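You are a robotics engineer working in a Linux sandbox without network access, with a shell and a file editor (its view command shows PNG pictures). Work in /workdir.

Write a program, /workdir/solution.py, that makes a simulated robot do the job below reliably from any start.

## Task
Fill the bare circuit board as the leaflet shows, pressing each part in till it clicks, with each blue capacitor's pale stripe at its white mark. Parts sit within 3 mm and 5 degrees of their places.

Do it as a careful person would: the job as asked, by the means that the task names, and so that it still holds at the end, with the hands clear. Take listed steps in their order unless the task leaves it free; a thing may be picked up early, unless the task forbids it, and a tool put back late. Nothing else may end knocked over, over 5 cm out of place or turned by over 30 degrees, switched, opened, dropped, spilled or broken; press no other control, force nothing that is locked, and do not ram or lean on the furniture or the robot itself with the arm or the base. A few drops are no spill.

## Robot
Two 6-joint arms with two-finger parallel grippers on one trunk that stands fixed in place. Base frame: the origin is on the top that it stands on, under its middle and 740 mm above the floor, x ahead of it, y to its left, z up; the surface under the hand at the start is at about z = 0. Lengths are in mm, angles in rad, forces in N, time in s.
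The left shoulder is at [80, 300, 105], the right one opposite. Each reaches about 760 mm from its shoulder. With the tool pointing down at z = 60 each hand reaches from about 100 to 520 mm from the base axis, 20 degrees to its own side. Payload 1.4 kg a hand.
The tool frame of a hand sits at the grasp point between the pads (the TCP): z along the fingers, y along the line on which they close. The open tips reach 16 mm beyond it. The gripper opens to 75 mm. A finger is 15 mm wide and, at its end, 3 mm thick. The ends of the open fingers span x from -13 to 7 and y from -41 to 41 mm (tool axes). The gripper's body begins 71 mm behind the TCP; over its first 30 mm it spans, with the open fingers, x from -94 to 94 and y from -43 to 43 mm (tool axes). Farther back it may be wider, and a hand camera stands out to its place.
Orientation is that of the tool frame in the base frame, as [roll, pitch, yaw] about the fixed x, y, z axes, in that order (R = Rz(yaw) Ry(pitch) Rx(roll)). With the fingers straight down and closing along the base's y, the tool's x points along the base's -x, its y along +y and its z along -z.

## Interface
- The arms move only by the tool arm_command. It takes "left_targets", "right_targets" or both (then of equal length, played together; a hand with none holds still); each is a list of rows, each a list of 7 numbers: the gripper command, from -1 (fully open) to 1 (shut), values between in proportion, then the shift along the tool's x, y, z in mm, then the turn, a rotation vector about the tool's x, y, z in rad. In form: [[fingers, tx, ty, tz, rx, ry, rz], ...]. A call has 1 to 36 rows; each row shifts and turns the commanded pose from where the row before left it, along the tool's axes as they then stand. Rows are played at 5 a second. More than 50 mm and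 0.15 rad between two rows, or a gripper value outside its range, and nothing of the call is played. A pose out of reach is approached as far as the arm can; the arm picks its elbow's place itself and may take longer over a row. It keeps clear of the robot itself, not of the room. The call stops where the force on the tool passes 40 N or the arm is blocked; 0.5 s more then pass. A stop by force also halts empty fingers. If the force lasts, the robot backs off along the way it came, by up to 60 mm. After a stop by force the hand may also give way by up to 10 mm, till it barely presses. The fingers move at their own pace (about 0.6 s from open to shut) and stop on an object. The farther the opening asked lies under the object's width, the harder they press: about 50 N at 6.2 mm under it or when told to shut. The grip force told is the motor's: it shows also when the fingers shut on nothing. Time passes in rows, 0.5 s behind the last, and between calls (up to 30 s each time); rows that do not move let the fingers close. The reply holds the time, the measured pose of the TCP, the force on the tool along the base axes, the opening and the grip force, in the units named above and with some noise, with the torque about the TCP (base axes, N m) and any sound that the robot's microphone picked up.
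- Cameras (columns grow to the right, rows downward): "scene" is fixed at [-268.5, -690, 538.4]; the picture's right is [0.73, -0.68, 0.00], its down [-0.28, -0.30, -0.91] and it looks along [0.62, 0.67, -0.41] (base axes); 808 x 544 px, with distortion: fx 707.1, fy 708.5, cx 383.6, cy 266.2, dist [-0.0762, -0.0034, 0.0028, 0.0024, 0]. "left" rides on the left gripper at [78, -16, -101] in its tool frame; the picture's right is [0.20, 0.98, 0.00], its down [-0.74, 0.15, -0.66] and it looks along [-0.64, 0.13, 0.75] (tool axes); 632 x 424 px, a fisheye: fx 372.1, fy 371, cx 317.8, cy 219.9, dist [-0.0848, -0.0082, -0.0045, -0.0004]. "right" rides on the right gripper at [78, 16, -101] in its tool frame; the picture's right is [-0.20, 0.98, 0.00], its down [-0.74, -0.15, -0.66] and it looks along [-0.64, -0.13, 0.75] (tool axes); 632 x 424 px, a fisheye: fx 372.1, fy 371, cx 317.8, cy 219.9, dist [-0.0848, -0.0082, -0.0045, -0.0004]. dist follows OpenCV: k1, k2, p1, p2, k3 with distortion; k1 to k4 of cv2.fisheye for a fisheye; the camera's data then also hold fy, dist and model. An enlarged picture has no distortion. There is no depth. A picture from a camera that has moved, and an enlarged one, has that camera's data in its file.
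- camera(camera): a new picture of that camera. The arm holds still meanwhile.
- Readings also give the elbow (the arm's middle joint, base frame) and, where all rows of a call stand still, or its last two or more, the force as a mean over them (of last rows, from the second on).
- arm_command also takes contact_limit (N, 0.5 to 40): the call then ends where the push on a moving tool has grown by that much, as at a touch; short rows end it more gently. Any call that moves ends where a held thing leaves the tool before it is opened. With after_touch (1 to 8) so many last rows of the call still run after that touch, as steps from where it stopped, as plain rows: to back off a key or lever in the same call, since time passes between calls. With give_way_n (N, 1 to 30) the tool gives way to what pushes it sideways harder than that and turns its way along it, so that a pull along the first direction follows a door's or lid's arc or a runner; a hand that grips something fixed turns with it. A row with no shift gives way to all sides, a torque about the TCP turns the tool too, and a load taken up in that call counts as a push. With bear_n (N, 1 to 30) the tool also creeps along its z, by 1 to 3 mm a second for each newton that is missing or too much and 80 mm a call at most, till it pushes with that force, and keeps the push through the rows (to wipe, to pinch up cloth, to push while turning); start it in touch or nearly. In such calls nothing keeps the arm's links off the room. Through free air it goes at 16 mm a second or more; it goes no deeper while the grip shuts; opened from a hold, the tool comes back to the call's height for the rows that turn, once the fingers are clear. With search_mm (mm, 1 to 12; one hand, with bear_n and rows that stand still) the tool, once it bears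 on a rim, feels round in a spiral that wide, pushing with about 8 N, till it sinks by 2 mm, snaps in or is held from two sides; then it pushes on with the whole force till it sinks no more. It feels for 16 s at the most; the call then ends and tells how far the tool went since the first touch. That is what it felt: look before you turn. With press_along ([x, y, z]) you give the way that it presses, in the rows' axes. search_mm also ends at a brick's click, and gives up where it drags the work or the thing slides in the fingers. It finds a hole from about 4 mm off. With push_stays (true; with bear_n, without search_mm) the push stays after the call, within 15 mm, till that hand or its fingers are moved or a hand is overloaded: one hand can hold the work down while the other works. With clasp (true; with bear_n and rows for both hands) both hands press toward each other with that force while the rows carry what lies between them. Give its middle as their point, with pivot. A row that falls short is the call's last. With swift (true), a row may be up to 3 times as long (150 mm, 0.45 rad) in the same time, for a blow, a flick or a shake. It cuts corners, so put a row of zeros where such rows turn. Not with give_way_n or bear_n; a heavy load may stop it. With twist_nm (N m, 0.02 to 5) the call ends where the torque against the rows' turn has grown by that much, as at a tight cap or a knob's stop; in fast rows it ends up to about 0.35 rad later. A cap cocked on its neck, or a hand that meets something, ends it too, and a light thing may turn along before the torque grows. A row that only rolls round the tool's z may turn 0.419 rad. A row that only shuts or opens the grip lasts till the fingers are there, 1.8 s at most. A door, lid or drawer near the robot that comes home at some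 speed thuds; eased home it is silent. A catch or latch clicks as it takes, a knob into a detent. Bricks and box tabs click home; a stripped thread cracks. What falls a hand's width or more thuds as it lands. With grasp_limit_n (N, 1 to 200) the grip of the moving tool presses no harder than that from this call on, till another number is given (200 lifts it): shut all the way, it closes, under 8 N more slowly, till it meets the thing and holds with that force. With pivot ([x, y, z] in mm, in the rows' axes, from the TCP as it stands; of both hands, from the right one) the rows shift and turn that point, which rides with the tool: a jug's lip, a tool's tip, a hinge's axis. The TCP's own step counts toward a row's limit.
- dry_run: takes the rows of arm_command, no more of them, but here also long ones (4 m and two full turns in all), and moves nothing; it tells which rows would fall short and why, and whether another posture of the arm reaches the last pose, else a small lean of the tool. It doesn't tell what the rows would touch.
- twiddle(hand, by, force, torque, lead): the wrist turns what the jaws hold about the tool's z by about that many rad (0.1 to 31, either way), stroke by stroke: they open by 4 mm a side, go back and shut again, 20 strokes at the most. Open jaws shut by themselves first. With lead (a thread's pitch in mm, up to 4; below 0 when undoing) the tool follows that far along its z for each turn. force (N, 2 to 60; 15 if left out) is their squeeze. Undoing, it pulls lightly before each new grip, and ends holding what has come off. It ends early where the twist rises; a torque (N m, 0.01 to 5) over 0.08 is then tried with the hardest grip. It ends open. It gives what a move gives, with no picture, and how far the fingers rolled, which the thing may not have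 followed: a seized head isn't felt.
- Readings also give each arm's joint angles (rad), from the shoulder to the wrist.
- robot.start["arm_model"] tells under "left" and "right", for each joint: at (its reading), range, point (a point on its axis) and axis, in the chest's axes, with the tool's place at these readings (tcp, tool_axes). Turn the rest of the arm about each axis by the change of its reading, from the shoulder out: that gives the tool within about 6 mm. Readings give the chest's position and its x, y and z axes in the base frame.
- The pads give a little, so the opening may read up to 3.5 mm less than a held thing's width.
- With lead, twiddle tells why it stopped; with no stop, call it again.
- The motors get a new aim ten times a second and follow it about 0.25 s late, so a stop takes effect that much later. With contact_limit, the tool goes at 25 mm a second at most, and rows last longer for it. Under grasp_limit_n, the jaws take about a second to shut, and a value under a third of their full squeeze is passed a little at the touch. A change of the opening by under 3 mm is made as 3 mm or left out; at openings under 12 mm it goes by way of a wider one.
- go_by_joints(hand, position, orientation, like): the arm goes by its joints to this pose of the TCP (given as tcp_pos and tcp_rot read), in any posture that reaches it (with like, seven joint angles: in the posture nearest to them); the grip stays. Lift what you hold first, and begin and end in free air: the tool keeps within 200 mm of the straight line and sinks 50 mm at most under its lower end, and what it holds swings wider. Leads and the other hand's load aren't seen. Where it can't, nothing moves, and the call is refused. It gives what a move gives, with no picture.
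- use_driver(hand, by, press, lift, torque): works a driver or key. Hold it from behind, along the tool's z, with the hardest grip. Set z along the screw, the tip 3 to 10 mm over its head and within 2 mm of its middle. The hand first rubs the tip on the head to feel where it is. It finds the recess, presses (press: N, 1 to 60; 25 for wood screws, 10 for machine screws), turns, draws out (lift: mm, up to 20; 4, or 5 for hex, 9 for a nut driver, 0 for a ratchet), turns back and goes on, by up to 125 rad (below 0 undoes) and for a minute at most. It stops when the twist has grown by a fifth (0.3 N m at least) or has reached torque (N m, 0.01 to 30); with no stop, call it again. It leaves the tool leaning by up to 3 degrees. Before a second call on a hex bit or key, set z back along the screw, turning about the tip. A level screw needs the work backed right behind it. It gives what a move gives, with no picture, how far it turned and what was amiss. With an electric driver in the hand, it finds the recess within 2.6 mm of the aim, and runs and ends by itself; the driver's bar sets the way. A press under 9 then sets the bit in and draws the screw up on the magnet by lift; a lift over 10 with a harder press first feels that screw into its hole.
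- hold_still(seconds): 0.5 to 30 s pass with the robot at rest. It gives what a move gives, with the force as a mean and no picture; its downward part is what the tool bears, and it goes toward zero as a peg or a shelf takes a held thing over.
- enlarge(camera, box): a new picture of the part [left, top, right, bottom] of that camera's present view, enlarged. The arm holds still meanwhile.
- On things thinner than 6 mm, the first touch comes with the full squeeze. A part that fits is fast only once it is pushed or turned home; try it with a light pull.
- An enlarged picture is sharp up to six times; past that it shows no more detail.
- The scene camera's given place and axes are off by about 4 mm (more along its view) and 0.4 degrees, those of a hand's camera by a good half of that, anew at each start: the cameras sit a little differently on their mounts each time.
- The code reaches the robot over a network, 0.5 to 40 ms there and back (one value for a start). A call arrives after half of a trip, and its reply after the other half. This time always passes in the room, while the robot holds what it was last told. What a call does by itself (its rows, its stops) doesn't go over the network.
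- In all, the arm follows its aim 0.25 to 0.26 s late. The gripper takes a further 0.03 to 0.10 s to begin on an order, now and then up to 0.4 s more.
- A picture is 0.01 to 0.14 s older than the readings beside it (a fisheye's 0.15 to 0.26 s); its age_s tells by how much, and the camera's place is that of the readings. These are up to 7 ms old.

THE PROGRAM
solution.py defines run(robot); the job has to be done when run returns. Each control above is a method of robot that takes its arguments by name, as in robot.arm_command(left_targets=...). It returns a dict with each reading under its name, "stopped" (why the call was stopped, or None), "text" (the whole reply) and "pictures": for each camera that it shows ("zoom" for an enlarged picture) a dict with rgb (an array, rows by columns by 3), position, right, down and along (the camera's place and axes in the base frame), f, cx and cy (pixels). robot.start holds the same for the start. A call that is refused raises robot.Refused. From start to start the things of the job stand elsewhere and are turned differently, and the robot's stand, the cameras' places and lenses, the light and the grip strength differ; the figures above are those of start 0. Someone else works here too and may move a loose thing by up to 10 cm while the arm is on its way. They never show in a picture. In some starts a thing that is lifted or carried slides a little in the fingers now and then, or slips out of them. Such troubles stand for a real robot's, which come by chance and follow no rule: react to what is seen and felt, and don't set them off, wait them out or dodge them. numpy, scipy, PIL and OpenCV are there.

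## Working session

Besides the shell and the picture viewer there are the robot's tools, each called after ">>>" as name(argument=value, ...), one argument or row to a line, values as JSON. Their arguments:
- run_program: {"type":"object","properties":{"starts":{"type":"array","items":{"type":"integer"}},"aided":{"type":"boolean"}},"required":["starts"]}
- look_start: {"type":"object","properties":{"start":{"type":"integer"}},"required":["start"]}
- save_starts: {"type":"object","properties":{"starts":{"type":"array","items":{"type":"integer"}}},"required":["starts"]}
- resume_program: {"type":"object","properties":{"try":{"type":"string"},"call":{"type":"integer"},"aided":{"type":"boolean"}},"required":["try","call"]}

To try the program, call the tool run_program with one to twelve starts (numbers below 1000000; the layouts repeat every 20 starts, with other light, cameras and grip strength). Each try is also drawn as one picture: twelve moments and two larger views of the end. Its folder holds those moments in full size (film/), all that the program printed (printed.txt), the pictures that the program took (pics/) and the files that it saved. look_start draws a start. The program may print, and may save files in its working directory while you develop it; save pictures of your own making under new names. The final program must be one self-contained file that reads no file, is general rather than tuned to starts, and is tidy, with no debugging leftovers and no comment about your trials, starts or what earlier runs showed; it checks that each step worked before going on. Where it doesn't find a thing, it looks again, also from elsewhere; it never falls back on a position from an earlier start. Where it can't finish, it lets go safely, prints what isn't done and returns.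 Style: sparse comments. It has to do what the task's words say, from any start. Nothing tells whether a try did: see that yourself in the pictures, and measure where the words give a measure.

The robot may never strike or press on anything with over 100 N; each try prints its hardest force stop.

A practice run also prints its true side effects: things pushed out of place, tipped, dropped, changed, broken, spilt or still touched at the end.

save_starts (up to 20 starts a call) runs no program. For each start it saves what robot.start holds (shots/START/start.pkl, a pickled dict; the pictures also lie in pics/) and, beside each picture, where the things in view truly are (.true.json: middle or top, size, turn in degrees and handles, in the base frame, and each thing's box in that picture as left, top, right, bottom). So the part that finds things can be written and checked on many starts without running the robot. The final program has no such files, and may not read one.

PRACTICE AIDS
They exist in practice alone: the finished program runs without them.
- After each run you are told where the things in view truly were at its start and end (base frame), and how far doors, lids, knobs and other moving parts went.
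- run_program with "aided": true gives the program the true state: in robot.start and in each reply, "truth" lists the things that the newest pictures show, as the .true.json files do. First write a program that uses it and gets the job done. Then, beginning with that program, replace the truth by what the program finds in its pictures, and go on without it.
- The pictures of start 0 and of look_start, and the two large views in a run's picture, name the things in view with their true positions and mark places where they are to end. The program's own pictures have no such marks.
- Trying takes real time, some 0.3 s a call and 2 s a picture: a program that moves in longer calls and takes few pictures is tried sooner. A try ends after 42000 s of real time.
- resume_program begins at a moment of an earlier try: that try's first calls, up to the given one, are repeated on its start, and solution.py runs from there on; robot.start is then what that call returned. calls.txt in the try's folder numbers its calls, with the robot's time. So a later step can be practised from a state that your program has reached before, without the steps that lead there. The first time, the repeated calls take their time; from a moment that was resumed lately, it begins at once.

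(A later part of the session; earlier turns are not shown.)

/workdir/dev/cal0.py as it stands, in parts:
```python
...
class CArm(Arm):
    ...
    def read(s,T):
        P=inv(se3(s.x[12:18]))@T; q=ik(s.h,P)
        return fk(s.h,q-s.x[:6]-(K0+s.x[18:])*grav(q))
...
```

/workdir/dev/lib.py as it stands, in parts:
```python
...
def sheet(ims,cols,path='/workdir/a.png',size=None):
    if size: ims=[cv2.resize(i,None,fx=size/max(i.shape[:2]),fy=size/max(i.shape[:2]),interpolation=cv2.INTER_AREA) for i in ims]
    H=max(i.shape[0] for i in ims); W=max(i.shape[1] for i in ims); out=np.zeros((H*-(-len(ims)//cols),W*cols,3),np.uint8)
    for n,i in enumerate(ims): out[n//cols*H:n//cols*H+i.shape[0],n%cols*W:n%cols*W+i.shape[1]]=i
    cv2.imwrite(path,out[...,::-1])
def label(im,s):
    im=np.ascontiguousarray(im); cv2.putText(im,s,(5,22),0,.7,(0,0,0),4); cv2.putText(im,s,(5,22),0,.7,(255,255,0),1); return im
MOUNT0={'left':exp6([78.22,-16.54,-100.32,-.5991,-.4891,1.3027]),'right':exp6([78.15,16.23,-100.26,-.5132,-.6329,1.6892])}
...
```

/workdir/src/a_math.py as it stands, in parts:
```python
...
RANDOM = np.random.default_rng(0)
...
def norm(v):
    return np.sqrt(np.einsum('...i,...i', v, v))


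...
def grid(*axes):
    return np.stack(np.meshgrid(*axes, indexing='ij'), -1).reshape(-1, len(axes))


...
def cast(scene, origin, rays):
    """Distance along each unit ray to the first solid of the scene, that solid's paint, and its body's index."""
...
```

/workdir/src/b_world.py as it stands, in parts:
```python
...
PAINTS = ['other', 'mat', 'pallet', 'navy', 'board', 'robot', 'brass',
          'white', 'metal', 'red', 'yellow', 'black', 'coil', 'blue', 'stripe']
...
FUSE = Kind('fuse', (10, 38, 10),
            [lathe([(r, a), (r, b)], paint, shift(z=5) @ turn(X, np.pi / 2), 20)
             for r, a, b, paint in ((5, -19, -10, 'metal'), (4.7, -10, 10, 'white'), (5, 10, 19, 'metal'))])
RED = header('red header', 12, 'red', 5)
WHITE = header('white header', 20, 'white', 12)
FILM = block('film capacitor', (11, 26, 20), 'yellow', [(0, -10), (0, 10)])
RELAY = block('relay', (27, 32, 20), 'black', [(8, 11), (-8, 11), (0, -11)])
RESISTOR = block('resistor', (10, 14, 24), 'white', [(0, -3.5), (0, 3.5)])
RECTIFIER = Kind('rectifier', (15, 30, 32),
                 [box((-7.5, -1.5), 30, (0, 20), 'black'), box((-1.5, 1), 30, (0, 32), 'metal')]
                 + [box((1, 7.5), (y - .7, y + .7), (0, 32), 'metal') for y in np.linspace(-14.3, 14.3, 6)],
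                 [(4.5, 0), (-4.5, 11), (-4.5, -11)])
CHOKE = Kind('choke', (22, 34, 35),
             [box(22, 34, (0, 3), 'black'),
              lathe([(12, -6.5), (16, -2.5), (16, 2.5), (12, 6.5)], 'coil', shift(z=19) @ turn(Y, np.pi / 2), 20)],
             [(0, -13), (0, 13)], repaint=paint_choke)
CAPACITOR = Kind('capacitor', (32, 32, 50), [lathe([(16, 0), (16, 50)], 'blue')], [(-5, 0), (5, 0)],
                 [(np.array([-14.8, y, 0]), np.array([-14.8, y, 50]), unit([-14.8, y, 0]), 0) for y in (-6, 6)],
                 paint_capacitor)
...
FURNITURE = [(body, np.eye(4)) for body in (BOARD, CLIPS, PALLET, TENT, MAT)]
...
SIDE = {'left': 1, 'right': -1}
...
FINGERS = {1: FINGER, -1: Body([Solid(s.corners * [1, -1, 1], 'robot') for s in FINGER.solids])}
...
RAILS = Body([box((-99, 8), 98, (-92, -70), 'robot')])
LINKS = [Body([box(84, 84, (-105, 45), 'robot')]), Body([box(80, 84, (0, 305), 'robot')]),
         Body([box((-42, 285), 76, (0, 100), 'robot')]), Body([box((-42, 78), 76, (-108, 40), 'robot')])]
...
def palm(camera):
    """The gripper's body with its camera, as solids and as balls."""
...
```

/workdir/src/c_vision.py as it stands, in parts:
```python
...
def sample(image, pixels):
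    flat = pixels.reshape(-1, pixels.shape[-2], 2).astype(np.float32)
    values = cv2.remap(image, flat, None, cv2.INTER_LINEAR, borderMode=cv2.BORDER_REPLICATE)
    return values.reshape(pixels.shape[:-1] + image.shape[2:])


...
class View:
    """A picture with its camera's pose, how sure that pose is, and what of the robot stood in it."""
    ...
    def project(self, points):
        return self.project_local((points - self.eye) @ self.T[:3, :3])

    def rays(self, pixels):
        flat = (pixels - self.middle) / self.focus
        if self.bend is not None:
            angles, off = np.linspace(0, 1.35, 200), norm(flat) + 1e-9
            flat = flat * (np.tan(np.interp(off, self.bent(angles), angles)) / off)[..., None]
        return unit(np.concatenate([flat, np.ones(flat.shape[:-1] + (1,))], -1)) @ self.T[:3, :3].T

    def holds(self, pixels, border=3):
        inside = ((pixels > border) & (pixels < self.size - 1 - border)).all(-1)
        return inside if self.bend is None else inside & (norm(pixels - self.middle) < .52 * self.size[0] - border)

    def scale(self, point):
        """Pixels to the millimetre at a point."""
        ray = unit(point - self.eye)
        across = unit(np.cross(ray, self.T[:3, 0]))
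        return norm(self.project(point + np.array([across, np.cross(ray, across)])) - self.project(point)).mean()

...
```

>>> run_program(
  starts=[28,50,72,97,121],
  aided=true,
)

```text
start 28: the program ran to its end; ended at 295 s after 152 calls; force stops 0; side effects: none; picture: runs/018_start28/film.png
truly, at the start (base frame, mm): cartridge fuse middle [546.0, -221.0, 20.0], turned -33.0 degrees; red header middle [198.0, 16.0, 5.0], turned 26.0 degrees; film capacitor middle [429.0, 227.0, 21.0], turned -171.0 degrees; film capacitor middle [362.0, -254.0, 21.0], turned 6.0 degrees; power relay middle [193.0, 215.0, 14.0], turned 78.0 degrees; cement resistor middle [193.0, 126.0, 5.0], turned 1.0 degrees; cement resistor middle [522.0, 125.0, 20.0], turned -4.0 degrees; finned rectifier middle [395.0, -286.0, 14.0], turned 10.0 degrees; ring choke middle [472.0, -285.0, 17.0], turned -47.0 degrees; electrolytic capacitor middle [543.0, 281.0, 31.0], turned 28.0 degrees; electrolytic capacitor middle [488.0, 190.0, 45.0], turned -90.0 degrees; electrolytic capacitor middle [502.0, -168.0, 30.0], turned -63.0 degrees; electrolytic capacitor middle [528.0, -299.0, 15.0], turned -102.0 degrees; bare board middle [403.0, 30.0, 38.0], turned -90.0 degrees; board kit pallet middle [493.0, 30.0, 20.0], turned -90.0 degrees; leaflet middle [664.0, 30.0, 148.0], turned -90.0 degrees
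truly, at the end (base frame, mm): cartridge fuse middle [546.0, -221.0, 20.0], turned -33.0 degrees; white header middle [562.0, 301.0, 20.0], turned -56.0 degrees; red header middle [198.0, 16.0, 5.0], turned 26.0 degrees; film capacitor middle [429.0, 227.0, 21.0], turned -171.0 degrees; film capacitor middle [362.0, -254.0, 21.0], turned 6.0 degrees; power relay middle [193.0, 215.0, 14.0], turned 78.0 degrees; cement resistor middle [193.0, 126.0, 5.0], turned 1.0 degrees; cement resistor middle [522.0, 125.0, 20.0], turned -4.0 degrees; finned rectifier middle [395.0, -286.0, 14.0], turned 10.0 degrees; ring choke middle [472.0, -285.0, 17.0], turned -47.0 degrees; electrolytic capacitor middle [543.0, 281.0, 31.0], turned 28.0 degrees; electrolytic capacitor middle [488.0, 190.0, 45.0], turned -90.0 degrees; electrolytic capacitor middle [502.0, -168.0, 30.0], turned -63.0 degrees; electrolytic capacitor middle [528.0, -299.0, 15.0], turned -102.0 degrees; bare board middle [403.0, 30.0, 38.0], turned -90.0 degrees; board kit pallet middle [493.0, 30.0, 20.0], turned -90.0 degrees
[ 0.01  2.94  1.13 -0.84 -1.79 -2.  ]
[ 2.96  5.99 -1.5   4.51  1.78 -2.  ]
no view red header [198.0, 16.0, 5.0]
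no view cement resistor [193.0, 126.0, 5.0]
left 19 [-0.    0.18  0.72 -2.5   0.11 -3.12] [-0.14  1.38 -0.96] [0.45 0.65 0.41 1.43 1.66 2.57] 5
right 17 [-0.01 -0.5   0.9  -0.73  0.59  2.31] [-4.    3.16 -2.29] [0.66 0.56 0.3  1.17 1.74 2.64] 9

start 50: the program ran to its end; ended at 357 s after 168 calls; force stops 0; side effects: none; picture: runs/018_start50/film.png
truly, at the start (base frame, mm): cartridge fuse middle [543.0, -364.0, 20.0], turned -180.0 degrees; white header middle [438.0, 81.0, 20.0], turned -33.0 degrees; red header middle [231.0, -310.0, 20.0], turned -69.0 degrees; film capacitor middle [431.0, 148.0, 21.0], turned -167.0 degrees; film capacitor middle [359.0, -275.0, 21.0], turned 42.0 degrees; power relay middle [280.0, 210.0, 28.0], turned -175.0 degrees; cement resistor middle [197.0, -121.0, 5.0], turned 148.0 degrees; cement resistor middle [314.0, 15.0, 20.0], turned -51.0 degrees; finned rectifier middle [302.0, -95.0, 23.0], turned 80.0 degrees; ring choke middle [163.0, -11.0, 10.0], turned -67.0 degrees; electrolytic capacitor middle [530.0, 205.0, 31.0], turned 115.0 degrees; electrolytic capacitor middle [524.0, 132.0, 31.0], turned 64.0 degrees; electrolytic capacitor middle [523.0, -140.0, 31.0], turned 113.0 degrees; electrolytic capacitor middle [449.0, -277.0, 31.0], turned 25.0 degrees; bare board middle [403.0, -70.0, 38.0], turned -90.0 degrees; board kit pallet middle [493.0, -70.0, 20.0], turned -90.0 degrees
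truly, at the end (base frame, mm): cartridge fuse middle [543.0, -364.0, 20.0], turned -180.0 degrees; white header middle [438.0, 81.0, 20.0], turned -33.0 degrees; red header middle [231.0, -310.0, 20.0], turned -69.0 degrees; film capacitor middle [431.0, 148.0, 21.0], turned -167.0 degrees; film capacitor middle [359.0, -275.0, 21.0], turned 42.0 degrees; power relay middle [280.0, 210.0, 28.0], turned -175.0 degrees; cement resistor middle [197.0, -121.0, 5.0], turned 148.0 degrees; cement resistor middle [314.0, 15.0, 20.0], turned -51.0 degrees; finned rectifier middle [302.0, -95.0, 23.0], turned 80.0 degrees; ring choke middle [163.0, -11.0, 10.0], turned -67.0 degrees; electrolytic capacitor middle [530.0, 205.0, 31.0], turned 115.0 degrees; electrolytic capacitor middle [524.0, 132.0, 31.0], turned 64.0 degrees; electrolytic capacitor middle [523.0, -140.0, 31.0], turned 113.0 degrees; electrolytic capacitor middle [449.0, -277.0, 31.0], turned 25.0 degrees; bare board middle [403.0, -70.0, 38.0], turned -90.0 degrees; board kit pallet middle [493.0, -70.0, 20.0], turned -90.0 degrees
[ 0.36  4.2  -4.31 10.21 -1.63  1.96]
[ 2.21  5.98 -2.38  4.63  0.34 -0.14]
left 18 [-0.02 -0.24  0.02 -0.95  2.01  0.12] [ 1.55 -0.32 -4.09] [0.46 0.5  0.29 1.28 1.13 2.03] 5
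right 18 [ 0.03  0.65  0.58 -2.15 -1.48  4.6 ] [-2.77  0.12  1.45] [0.42 0.61 0.24 0.93 1.45 2.77] 11

start 72: the program ran to its end; ended at 349 s after 168 calls; force stops 0; side effects: none; picture: runs/018_start72/film.png
truly, at the start (base frame, mm): cartridge fuse middle [233.0, -206.0, 20.0], turned 87.0 degrees; white header middle [286.0, -34.0, 20.0], turned -106.0 degrees; red header middle [203.0, -259.0, 6.0], turned 154.0 degrees; film capacitor middle [366.0, 224.0, 21.0], turned -7.0 degrees; film capacitor middle [346.0, -301.0, 21.0], turned -107.0 degrees; power relay middle [265.0, 133.0, 28.0], turned 145.0 degrees; cement resistor middle [216.0, -117.0, 20.0], turned 158.0 degrees; cement resistor middle [544.0, 161.0, 20.0], turned 150.0 degrees; finned rectifier middle [521.0, -228.0, 23.0], turned 48.0 degrees; ring choke middle [271.0, -89.0, 25.0], turned 6.0 degrees; electrolytic capacitor middle [567.0, 251.0, 31.0], turned 9.0 degrees; electrolytic capacitor middle [472.0, 110.0, 30.0], turned -129.0 degrees; electrolytic capacitor middle [443.0, -205.0, 31.0], turned 141.0 degrees; electrolytic capacitor middle [442.0, -266.0, 31.0], turned 117.0 degrees; bare board middle [403.0, -20.0, 38.0], turned -90.0 degrees; board kit pallet middle [493.0, -20.0, 20.0], turned -90.0 degrees
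truly, at the end (base frame, mm): cartridge fuse middle [233.0, -206.0, 20.0], turned 87.0 degrees; white header middle [286.0, -34.0, 20.0], turned -106.0 degrees; red header middle [203.0, -259.0, 6.0], turned 154.0 degrees; film capacitor middle [366.0, 224.0, 21.0], turned -7.0 degrees; film capacitor middle [346.0, -301.0, 21.0], turned -107.0 degrees; power relay middle [265.0, 133.0, 28.0], turned 145.0 degrees; cement resistor middle [216.0, -117.0, 20.0], turned 158.0 degrees; cement resistor middle [544.0, 161.0, 20.0], turned 150.0 degrees; finned rectifier middle [521.0, -228.0, 23.0], turned 48.0 degrees; ring choke middle [271.0, -89.0, 25.0], turned 6.0 degrees; electrolytic capacitor middle [567.0, 251.0, 31.0], turned 9.0 degrees; electrolytic capacitor middle [472.0, 110.0, 30.0], turned -129.0 degrees; electrolytic capacitor middle [443.0, -205.0, 31.0], turned 141.0 degrees; electrolytic capacitor middle [442.0, -266.0, 31.0], turned 117.0 degrees; bare board middle [403.0, -20.0, 38.0], turned -90.0 degrees; board kit pallet middle [493.0, -20.0, 20.0], turned -90.0 degrees
[-0.31  5.85 -3.19  4.91  0.06 -2.96]
[ 5.86  3.77 -0.51  2.3   0.18 -2.1 ]
left 18 [ 0.02  0.07  0.35 -0.84 -2.24  2.71] [ 1.48  1.81 -3.24] [0.44 0.55 0.28 1.57 1.79 2.81] 5
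right 18 [-0.04  0.14  0.46 -1.27  1.85  2.52] [-0.58  0.65  0.15] [0.54 0.45 0.27 1.32 1.68 1.99] 10

start 97: the program ran to its end; ended at 350 s after 166 calls; force stops 0; side effects: none; picture: runs/018_start97/film.png
truly, at the start (base frame, mm): cartridge fuse middle [456.0, -215.0, 20.0], turned 45.0 degrees; white header middle [224.0, -47.0, 20.0], turned -14.0 degrees; red header middle [502.0, 127.0, 20.0], turned 86.0 degrees; film capacitor middle [332.0, 320.0, 21.0], turned 36.0 degrees; film capacitor middle [326.0, -228.0, 13.0], turned 164.0 degrees; power relay middle [179.0, 5.0, 16.0], turned -153.0 degrees; cement resistor middle [275.0, 320.0, 20.0], turned -147.0 degrees; cement resistor middle [246.0, 245.0, 20.0], turned 9.0 degrees; finned rectifier middle [411.0, -196.0, 23.0], turned -170.0 degrees; ring choke middle [247.0, -184.0, 25.0], turned 97.0 degrees; electrolytic capacitor middle [440.0, 317.0, 30.0], turned -108.0 degrees; electrolytic capacitor middle [509.0, 190.0, 31.0], turned -81.0 degrees; electrolytic capacitor middle [428.0, -81.0, 31.0], turned 14.0 degrees; electrolytic capacitor middle [436.0, -145.0, 31.0], turned 160.0 degrees; bare board middle [403.0, 80.0, 38.0], turned -90.0 degrees; board kit pallet middle [493.0, 80.0, 20.0], turned -90.0 degrees
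truly, at the end (base frame, mm): cartridge fuse middle [456.0, -215.0, 20.0], turned 45.0 degrees; white header middle [224.0, -47.0, 20.0], turned -14.0 degrees; red header middle [502.0, 127.0, 20.0], turned 86.0 degrees; film capacitor middle [332.0, 320.0, 21.0], turned 36.0 degrees; film capacitor middle [326.0, -228.0, 13.0], turned 164.0 degrees; power relay middle [179.0, 5.0, 16.0], turned -153.0 degrees; cement resistor middle [275.0, 320.0, 20.0], turned -147.0 degrees; cement resistor middle [246.0, 245.0, 20.0], turned 9.0 degrees; finned rectifier middle [411.0, -196.0, 23.0], turned -170.0 degrees; ring choke middle [247.0, -184.0, 25.0], turned 97.0 degrees; electrolytic capacitor middle [440.0, 317.0, 30.0], turned -108.0 degrees; electrolytic capacitor middle [509.0, 190.0, 31.0], turned -81.0 degrees; electrolytic capacitor middle [428.0, -81.0, 31.0], turned 14.0 degrees; electrolytic capacitor middle [436.0, -145.0, 31.0], turned 160.0 degrees; bare board middle [403.0, 80.0, 38.0], turned -90.0 degrees; board kit pallet middle [493.0, 80.0, 20.0], turned -90.0 degrees
[-6.41  3.28  1.97  6.79  2.47  1.93]
[ 0.91  4.75  0.63 -1.21  3.76  0.01]
left 18 [ 0.   -0.04  0.75  2.46 -0.43  1.39] [ 2.25 -0.29  0.59] [0.55 0.45 0.28 1.45 1.29 2.63] 5
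right 17 [ 0.01 -0.22  0.48  2.07 -0.11 -0.55] [ 2.4   1.14 -3.31] [0.62 0.96 0.62 2.78 3.32 2.19] 10

start 121: the program ran to its end; ended at 346 s after 168 calls; force stops 0; side effects: none; picture: runs/018_start121/film.png
truly, at the start (base frame, mm): cartridge fuse middle [188.0, -53.0, 20.0], turned -143.0 degrees; white header middle [237.0, 112.0, 20.0], turned -170.0 degrees; red header middle [297.0, 52.0, 20.0], turned -162.0 degrees; film capacitor middle [395.0, 202.0, 21.0], turned 65.0 degrees; film capacitor middle [271.0, -387.0, 13.0], turned -9.0 degrees; power relay middle [222.0, -134.0, 28.0], turned -91.0 degrees; cement resistor middle [365.0, 169.0, 20.0], turned -153.0 degrees; cement resistor middle [399.0, 239.0, 12.0], turned 5.0 degrees; finned rectifier middle [232.0, -189.0, 24.0], turned -17.0 degrees; ring choke middle [236.0, 14.0, 25.0], turned -71.0 degrees; electrolytic capacitor middle [438.0, 160.0, 45.0], turned -90.0 degrees; electrolytic capacitor middle [466.0, 36.0, 31.0], turned 104.0 degrees; electrolytic capacitor middle [438.0, -230.0, 45.0], turned -90.0 degrees; electrolytic capacitor middle [473.0, -325.0, 31.0], turned -2.0 degrees; bare board middle [353.0, -70.0, 38.0], turned -90.0 degrees; board kit pallet middle [443.0, -70.0, 20.0], turned -90.0 degrees
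truly, at the end (base frame, mm): cartridge fuse middle [188.0, -53.0, 20.0], turned -143.0 degrees; white header middle [237.0, 112.0, 20.0], turned -170.0 degrees; red header middle [297.0, 52.0, 20.0], turned -162.0 degrees; film capacitor middle [395.0, 202.0, 21.0], turned 65.0 degrees; film capacitor middle [271.0, -387.0, 13.0], turned -9.0 degrees; power relay middle [222.0, -134.0, 28.0], turned -91.0 degrees; cement resistor middle [365.0, 169.0, 20.0], turned -153.0 degrees; cement resistor middle [399.0, 239.0, 12.0], turned 5.0 degrees; finned rectifier middle [232.0, -189.0, 24.0], turned -17.0 degrees; ring choke middle [236.0, 14.0, 25.0], turned -71.0 degrees; electrolytic capacitor middle [438.0, 160.0, 45.0], turned -90.0 degrees; electrolytic capacitor middle [466.0, 36.0, 31.0], turned 104.0 degrees; electrolytic capacitor middle [438.0, -230.0, 45.0], turned -90.0 degrees; electrolytic capacitor middle [473.0, -325.0, 31.0], turned -2.0 degrees; bare board middle [353.0, -70.0, 38.0], turned -90.0 degrees; leaflet middle [614.0, -70.0, 148.0], turned -90.0 degrees
[-5.48  2.93  1.25  4.3   1.98  0.06]
[-0.2   5.2  -5.14  6.73  3.71  0.02]
left 17 [-0.02 -0.58  0.77  3.13  1.18 -0.88] [-1.34  0.72 -0.91] [0.32 0.7  0.36 2.32 1.24 1.62] 6
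right 18 [ 0.03 -0.06  1.1  -0.65 -1.42  1.53] [-2.28  0.72  0.77] [0.32 0.39 0.21 0.91 1.05 1.75] 10
```

```bash
cd /workdir && cat >> dev/lib.py <<'E'
def unpack(p):
    V=View(dict(rgb=p['rgb'],f=p['focus'][0],fy=p['focus'][1],cx=p['middle'][0],cy=p['middle'][1],model='fisheye' if p['bend'] is not None else None,dist=p['bend']),p['T'])
    V.sureness=p['sureness']; V.name=p['name']; other='left' if V.name=='right' else 'right'
    V.riding=list(zip([FINGERS[1],FINGERS[-1],RAILS],p['riding'])); V.standing=list(zip(LINKS[:2]+LINKS+[FINGERS[1],FINGERS[-1],PALM[other]],p['standing']))
    return V
PALM={h:palm(MOUNT0[h])[0] for h in SIDE}
NAMES={'cartridge fuse':FUSE,'white header':WHITE,'red header':RED,'film capacitor':FILM,'power relay':RELAY,'cement resistor':RESISTOR,'finned rectifier':RECTIFIER,'ring choke':CHOKE,'electrolytic capacitor':CAPACITOR}
def datasets():
    for f in sorted(glob.glob('/workdir/runs/01[78]_start*/log.pkl')+glob.glob('/workdir/runs/0*_start*/survey.pkl')):
        d=pickle.load(open(f,'rb')); d['id']=f.split('/')[-2].split('start')[1]; yield d
E
cat > dev/t.py <<'E'
exec(open('/workdir/dev/lib.py').read())
ims=[]
for d in datasets():
    print(d['id'],[sum(e['tag']==t for e in d['log']) for t in('cal','scan','zoom')])
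    for h in SIDE:
        es=[e for e in d['log'] if e['tag']=='scan' and e['v']['name']==h]; ims.append(label(es[0]['v']['rgb'][:260].copy(),d['id']+h))
        out=[]
        for e in d['log']:
            if e['v']['name']!=h or e['tag']=='cal': continue
            V=unpack(e['v']); px=grid(np.arange(5,V.size[0],12.),np.arange(5,V.size[1],12.)); px=px[V.holds(px)]; pt=cast(FURNITURE+V.robot,V.eye,V.rays(px))[1]
            m=pt==PAINTS.index('pallet')
            if m.sum()>100: out.append((e['tag'],np.median(sample(V.rgb,px[m][None])[0],0)))
        for t in('scan','zoom'):
            a=np.array([o[1] for o in out if o[0]==t])
            if len(a): print('  ',h,t,a[:,1].astype(int)[:12],np.median(a/a[:,1:2],0),(a/a[:,1:2]).std(0)*100)
sheet(ims,3)
E
python3 dev/t.py
```

```text
5 [14, 22, 42]
   left scan [128 132 128 141 123 118 125 130 114 125 157] [1.02 1.   0.88] [0.57 0.   0.85]
   left zoom [126 122 122 106 104  99 132 114 118 106 110 108] [1.02 1.   0.88] [0.86 0.   5.06]
   right scan [123 118 102  95 115 127 120 129] [1.02 1.   0.83] [0.61 0.   0.73]
   right zoom [ 94  93  98 101 107 103 127 125 115 121 110 118] [1.03 1.   0.83] [0.74 0.   2.27]
121 [14, 23, 42]
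   left scan [142 134 140 129 148 123 150 139 137 130] [1.04 1.   0.87] [0.32 0.   0.5 ]
   left zoom [136 151 148 127 136 133 128 138 130 130 148 144] [1.04 1.   0.86] [1.1  0.   4.16]
   right scan [122 122 109 127 105 121 132 112 102 122 140 120] [0.99 1.   0.9 ] [0.49 0.   0.51]
   right zoom [134 127 143 120 130 119 134 124 123 117 135 128] [0.99 1.   0.9 ] [0.37 0.   1.83]
28 [14, 23, 34]
   left scan [142 157 140 176 165 149 153 190 169 168 157 158] [1.04 1.   0.85] [0.58 0.   0.64]
   left zoom [148 167 163 178 146 184 166 136 161 134 142 147] [1.05 1.   0.85] [0.46 0.   0.7 ]
   right scan [147 131 153 156 163 128 137 156 156 147] [1.06 1.   0.87] [0.42 0.   0.71]
   right zoom [133 151 134 156 155 159 151 151 152 150 150 151] [1.07 1.   0.86] [0.45 0.   1.86]
50 [14, 22, 42]
   left scan [147 150 133 149 146 151 155 163 122 129 168] [1.   1.   0.89] [0.3  0.   0.66]
   left zoom [156 157 158 146 173 139 158 146 142 150 131 138] [1.   1.   0.89] [0.38 0.   4.62]
   right scan [180 155 183 170 171 179 181 180 172 175 190] [0.99 1.   0.89] [0.47 0.   0.58]
   right zoom [151 150 149 171 200 194 167 179 129 181 201 150] [0.99 1.   0.88] [0.85 0.   1.47]
72 [14, 22, 42]
   left scan [166 161 156 150 175 154 145 166 164 168 141] [1.01 1.   0.88] [0.2 0.  0.6]
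   left zoom [149 152 160 124 119 123 131 129 137 118 117 102] [1.01 1.   0.87] [0.36 0.   1.15]
   right scan [137 150 155 134 151 138 138 163 121 148 149] [1.07 1.   0.86] [0.5  0.   0.39]
   right zoom [145 124 133 125 130 136 138 144 140 130 124 124] [1.07 1.   0.85] [0.53 0.   4.55]
97 [14, 21, 42]
   left scan [181 168 140 162 151 163 153 151 120 197 121] [1.01 1.   0.87] [0.51 0.   0.76]
   left zoom [147 129 143 194 173 181 138 114 148 189 173 165] [1.   1.   0.88] [0.86 0.   1.1 ]
   right scan [167 137 133 125 169 157 187 115 143 165] [1.05 1.   0.83] [0.56 0.   0.98]
   right zoom [128 113 132 178 181 172 179 156 154 155 134 123] [1.06 1.   0.84] [0.98 0.   6.81]
```

View /workdir/a.png

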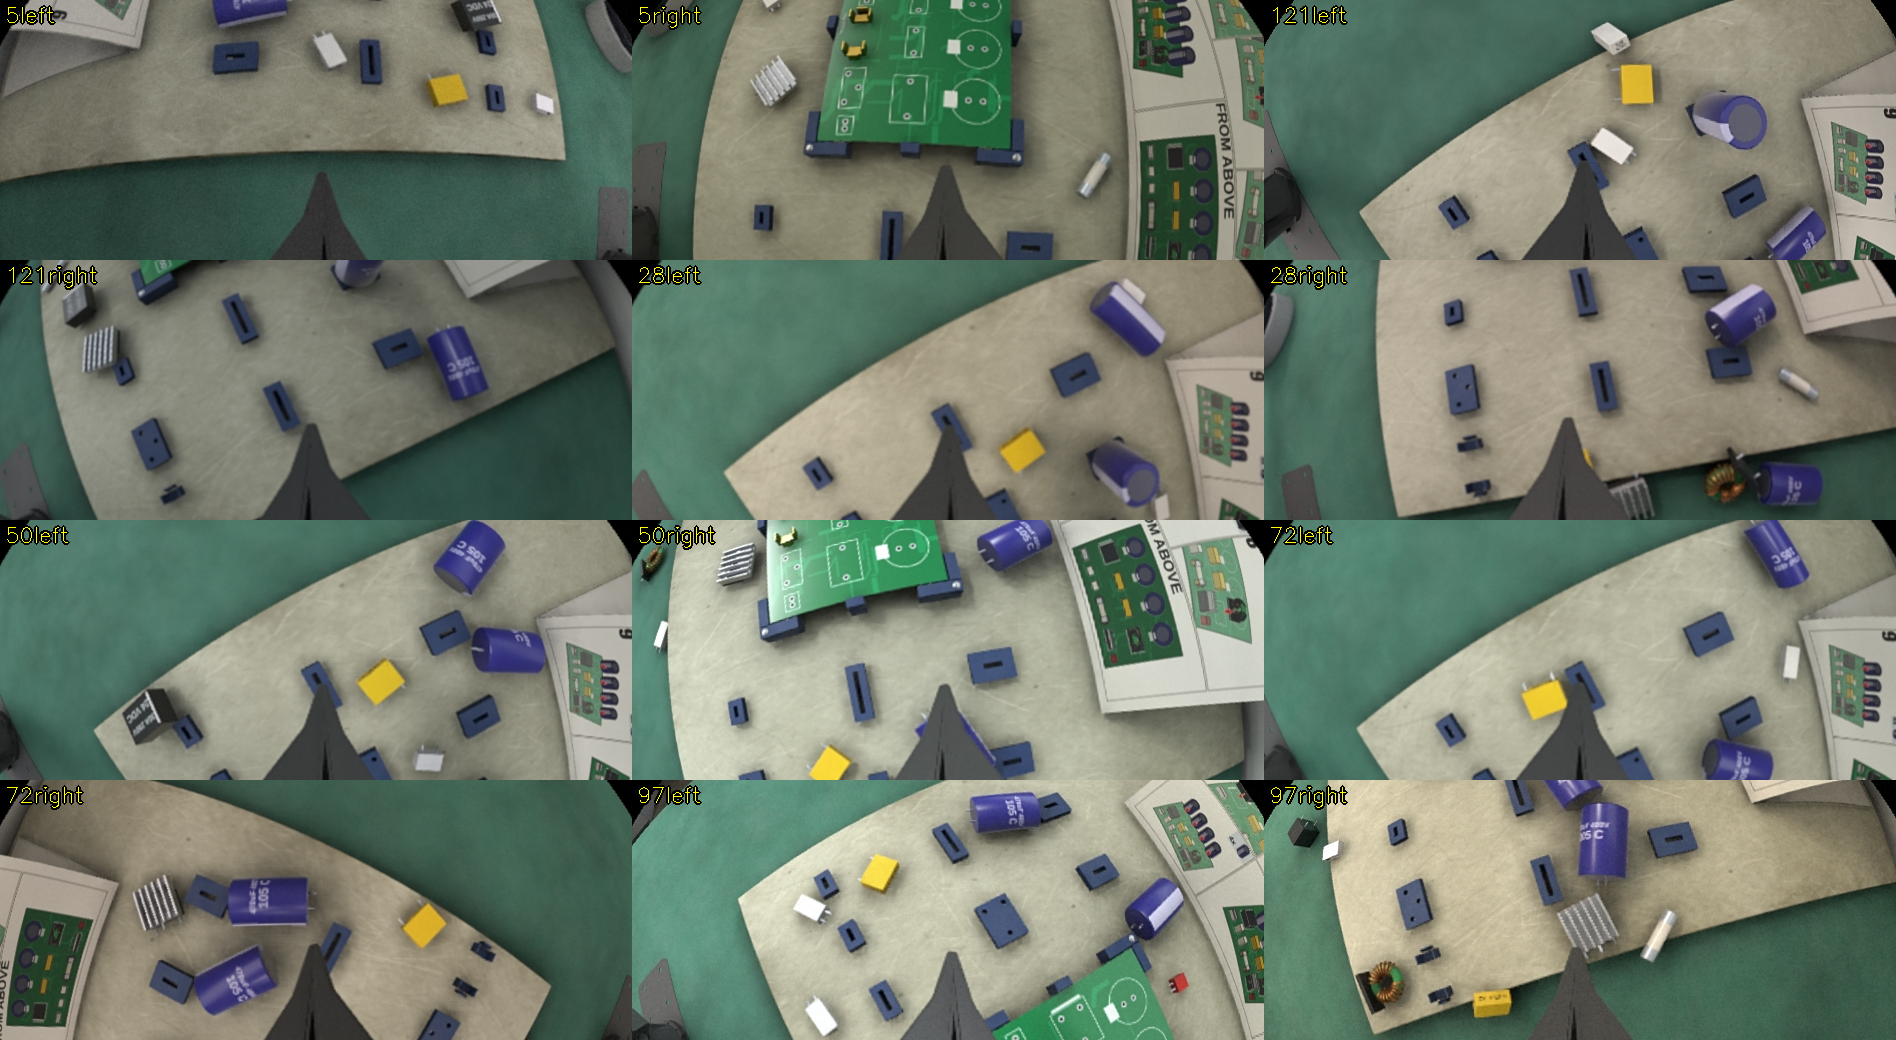

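```bash
cd /workdir && cat >> src/c_vision.py <<'E'


def pixel_grid(view, step):
    return grid(*[np.arange(step / 2 - .5, size - step / 2, step) for size in view.size])


def white_balance(views, scene):
    """The gains that give the pallet its usual colour in these pictures."""
    colours = []
    for view in views:
        pixels = pixel_grid(view, 8)
        pixels = pixels[view.holds(pixels)]
        bare = cast(scene + view.robot, view.eye, view.rays(pixels))[1] == PAINTS.index('pallet')
        colours += list(sample(view.rgb, pixels[None])[0][bare] + 1.)
    colours = np.array(colours)
    tint = np.median((colours / colours[:, 1:2])[colours.max(1) <= max(250, np.percentile(colours.max(1), 20))], 0)
    return np.array([154, 150, 130]) / tint / np.median(colours[:, 1])
E
cat >> dev/lib.py <<'E'
def load(d):
    for e in d['log']: e['V']=unpack(e['v'])
    d['gain']={h:white_balance([e['V'] for e in d['log'] if e['tag']!='zoom' and e['V'].name==h],FURNITURE) for h in SIDE}
    for e in d['log']: e['V'].gain=d['gain'][e['V'].name]
    d['parts']=[(NAMES[t['name']],t,np.array(t['centre'])-d['B'],[e['V'] for e in d['log'] if e['tag']=='zoom' and e['t']['centre']==t['centre']]) for t in d['truth'] if t['name'] in NAMES]
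    return d
E
cat > dev/t.py <<'E'
exec(open('/workdir/dev/lib.py').read())
S={}
for d in map(load,datasets()):
    for k,t,c,vs in d['parts']:
        for V in vs:
            px=V.project(c)+RANDOM.normal(0,1,(60,2))*V.scale(c)*min(k.size)*.13
            S.setdefault(k.name,[]).append(sample(V.rgb,px[None])[0]*V.gain)
            px=pixel_grid(V,16); pt=cast(FURNITURE+V.robot,V.eye,V.rays(px))[1]; far=norm(px-V.project(c))>V.scale(c)*k.body.radius*1.05
            for p in('pallet','mat','navy','board','robot'):
                m=far&(pt==PAINTS.index(p))
                if m.sum(): S.setdefault(p,[]).append(sample(V.rgb,px[m][None])[0]*V.gain)
for n,a in S.items():
    a=np.concatenate(a); a=a[np.argsort(a.mean(1))]; print(n)
    for lo,hi in((.02,.15),(.15,.5),(.5,.85),(.85,.99)):
        b=a[int(lo*len(a)):int(hi*len(a))]; dd=b-b[:,1:2]; print('   ',np.median(b,0).round(),(np.percentile(dd,84,axis=0)-np.percentile(dd,16,axis=0))[[0,2]].round()/2,end='')
    print()
E
python3 dev/t.py
```

```text
fuse
    [128. 126. 112.] [2.5 1.5]    [161. 156. 144.] [1.5 1.5]    [193. 187. 175.] [1.5 2.5]    [238. 231. 219.] [2.5 3. ]
pallet
    [91. 89. 83.] [ 1.5 15. ]    [134. 130. 112.] [1. 2.]    [160. 155. 133.] [1.  1.5]    [184. 179. 156.] [1.  1.5]
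navy
    [21. 26. 34.] [2. 4.]    [38. 46. 61.] [3. 7.]    [56. 67. 93.] [2.5 4.5]    [ 73.  86. 109.] [ 8.5 24. ]
robot
    [33. 34. 31.] [2.5 1. ]    [47. 47. 44.] [1.5 2. ]    [70. 95. 82.] [18.5  7. ]    [158. 154. 133.] [1. 5.]
white header
    [184. 180. 176.] [1.5 3. ]    [216. 211. 209.] [1.5 1.5]    [245. 240. 239.] [1. 2.]    [257. 254. 257.] [1.5 1.5]
mat
    [38. 59. 50.] [3.5 1.5]    [53. 82. 69.] [3.  1.5]    [ 66. 101.  86.] [3.  1.5]    [ 77. 117. 100.] [3.5 1.5]
red header
    [86. 25. 21.] [6.5 2.5]    [106.  32.  27.] [26.  2.]    [168.  43.  40.] [11.   1.5]    [197.  72.  69.] [11.  1.]
board
    [34. 98. 58.] [27.5 13.5]    [ 53. 115.  76.] [11.   6.5]    [ 73. 131.  93.] [13.5  7.5]    [106. 159. 126.] [20.  11.5]
film capacitor
    [155. 129.  27.] [ 7.5 17. ]    [193. 159.  41.] [2.5 6.5]    [214. 178.  51.] [ 2.  10.5]    [241. 207.  65.] [ 7.5 20.5]
relay
    [20. 26. 23.] [4.  1.5]    [33. 34. 33.] [1.5 2. ]    [50. 52. 53.] [1. 1.]    [115. 118. 117.] [1.  2.5]
resistor
    [152. 148. 139.] [1.5 2.5]    [191. 186. 179.] [1.5 1.5]    [227. 224. 216.] [3. 3.]    [242. 236. 234.] [3.  3.5]
rectifier
    [68. 70. 71.] [5. 4.]    [95. 95. 97.] [1.5 3. ]    [146. 148. 148.] [1.5 2.5]    [214. 213. 218.] [2.5 3.5]
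choke
    [21. 19. 11.] [10.   5.5]    [37. 35. 24.] [18. 10.]    [65. 60. 38.] [34.  12.5]    [135.  95.  57.] [57.   7.5]
capacitor
    [38. 35. 77.] [1. 8.]    [47. 45. 97.] [1.  8.5]    [ 67.  65. 123.] [ 1.5 15.5]    [155. 152. 176.] [ 1.5 11. ]
```

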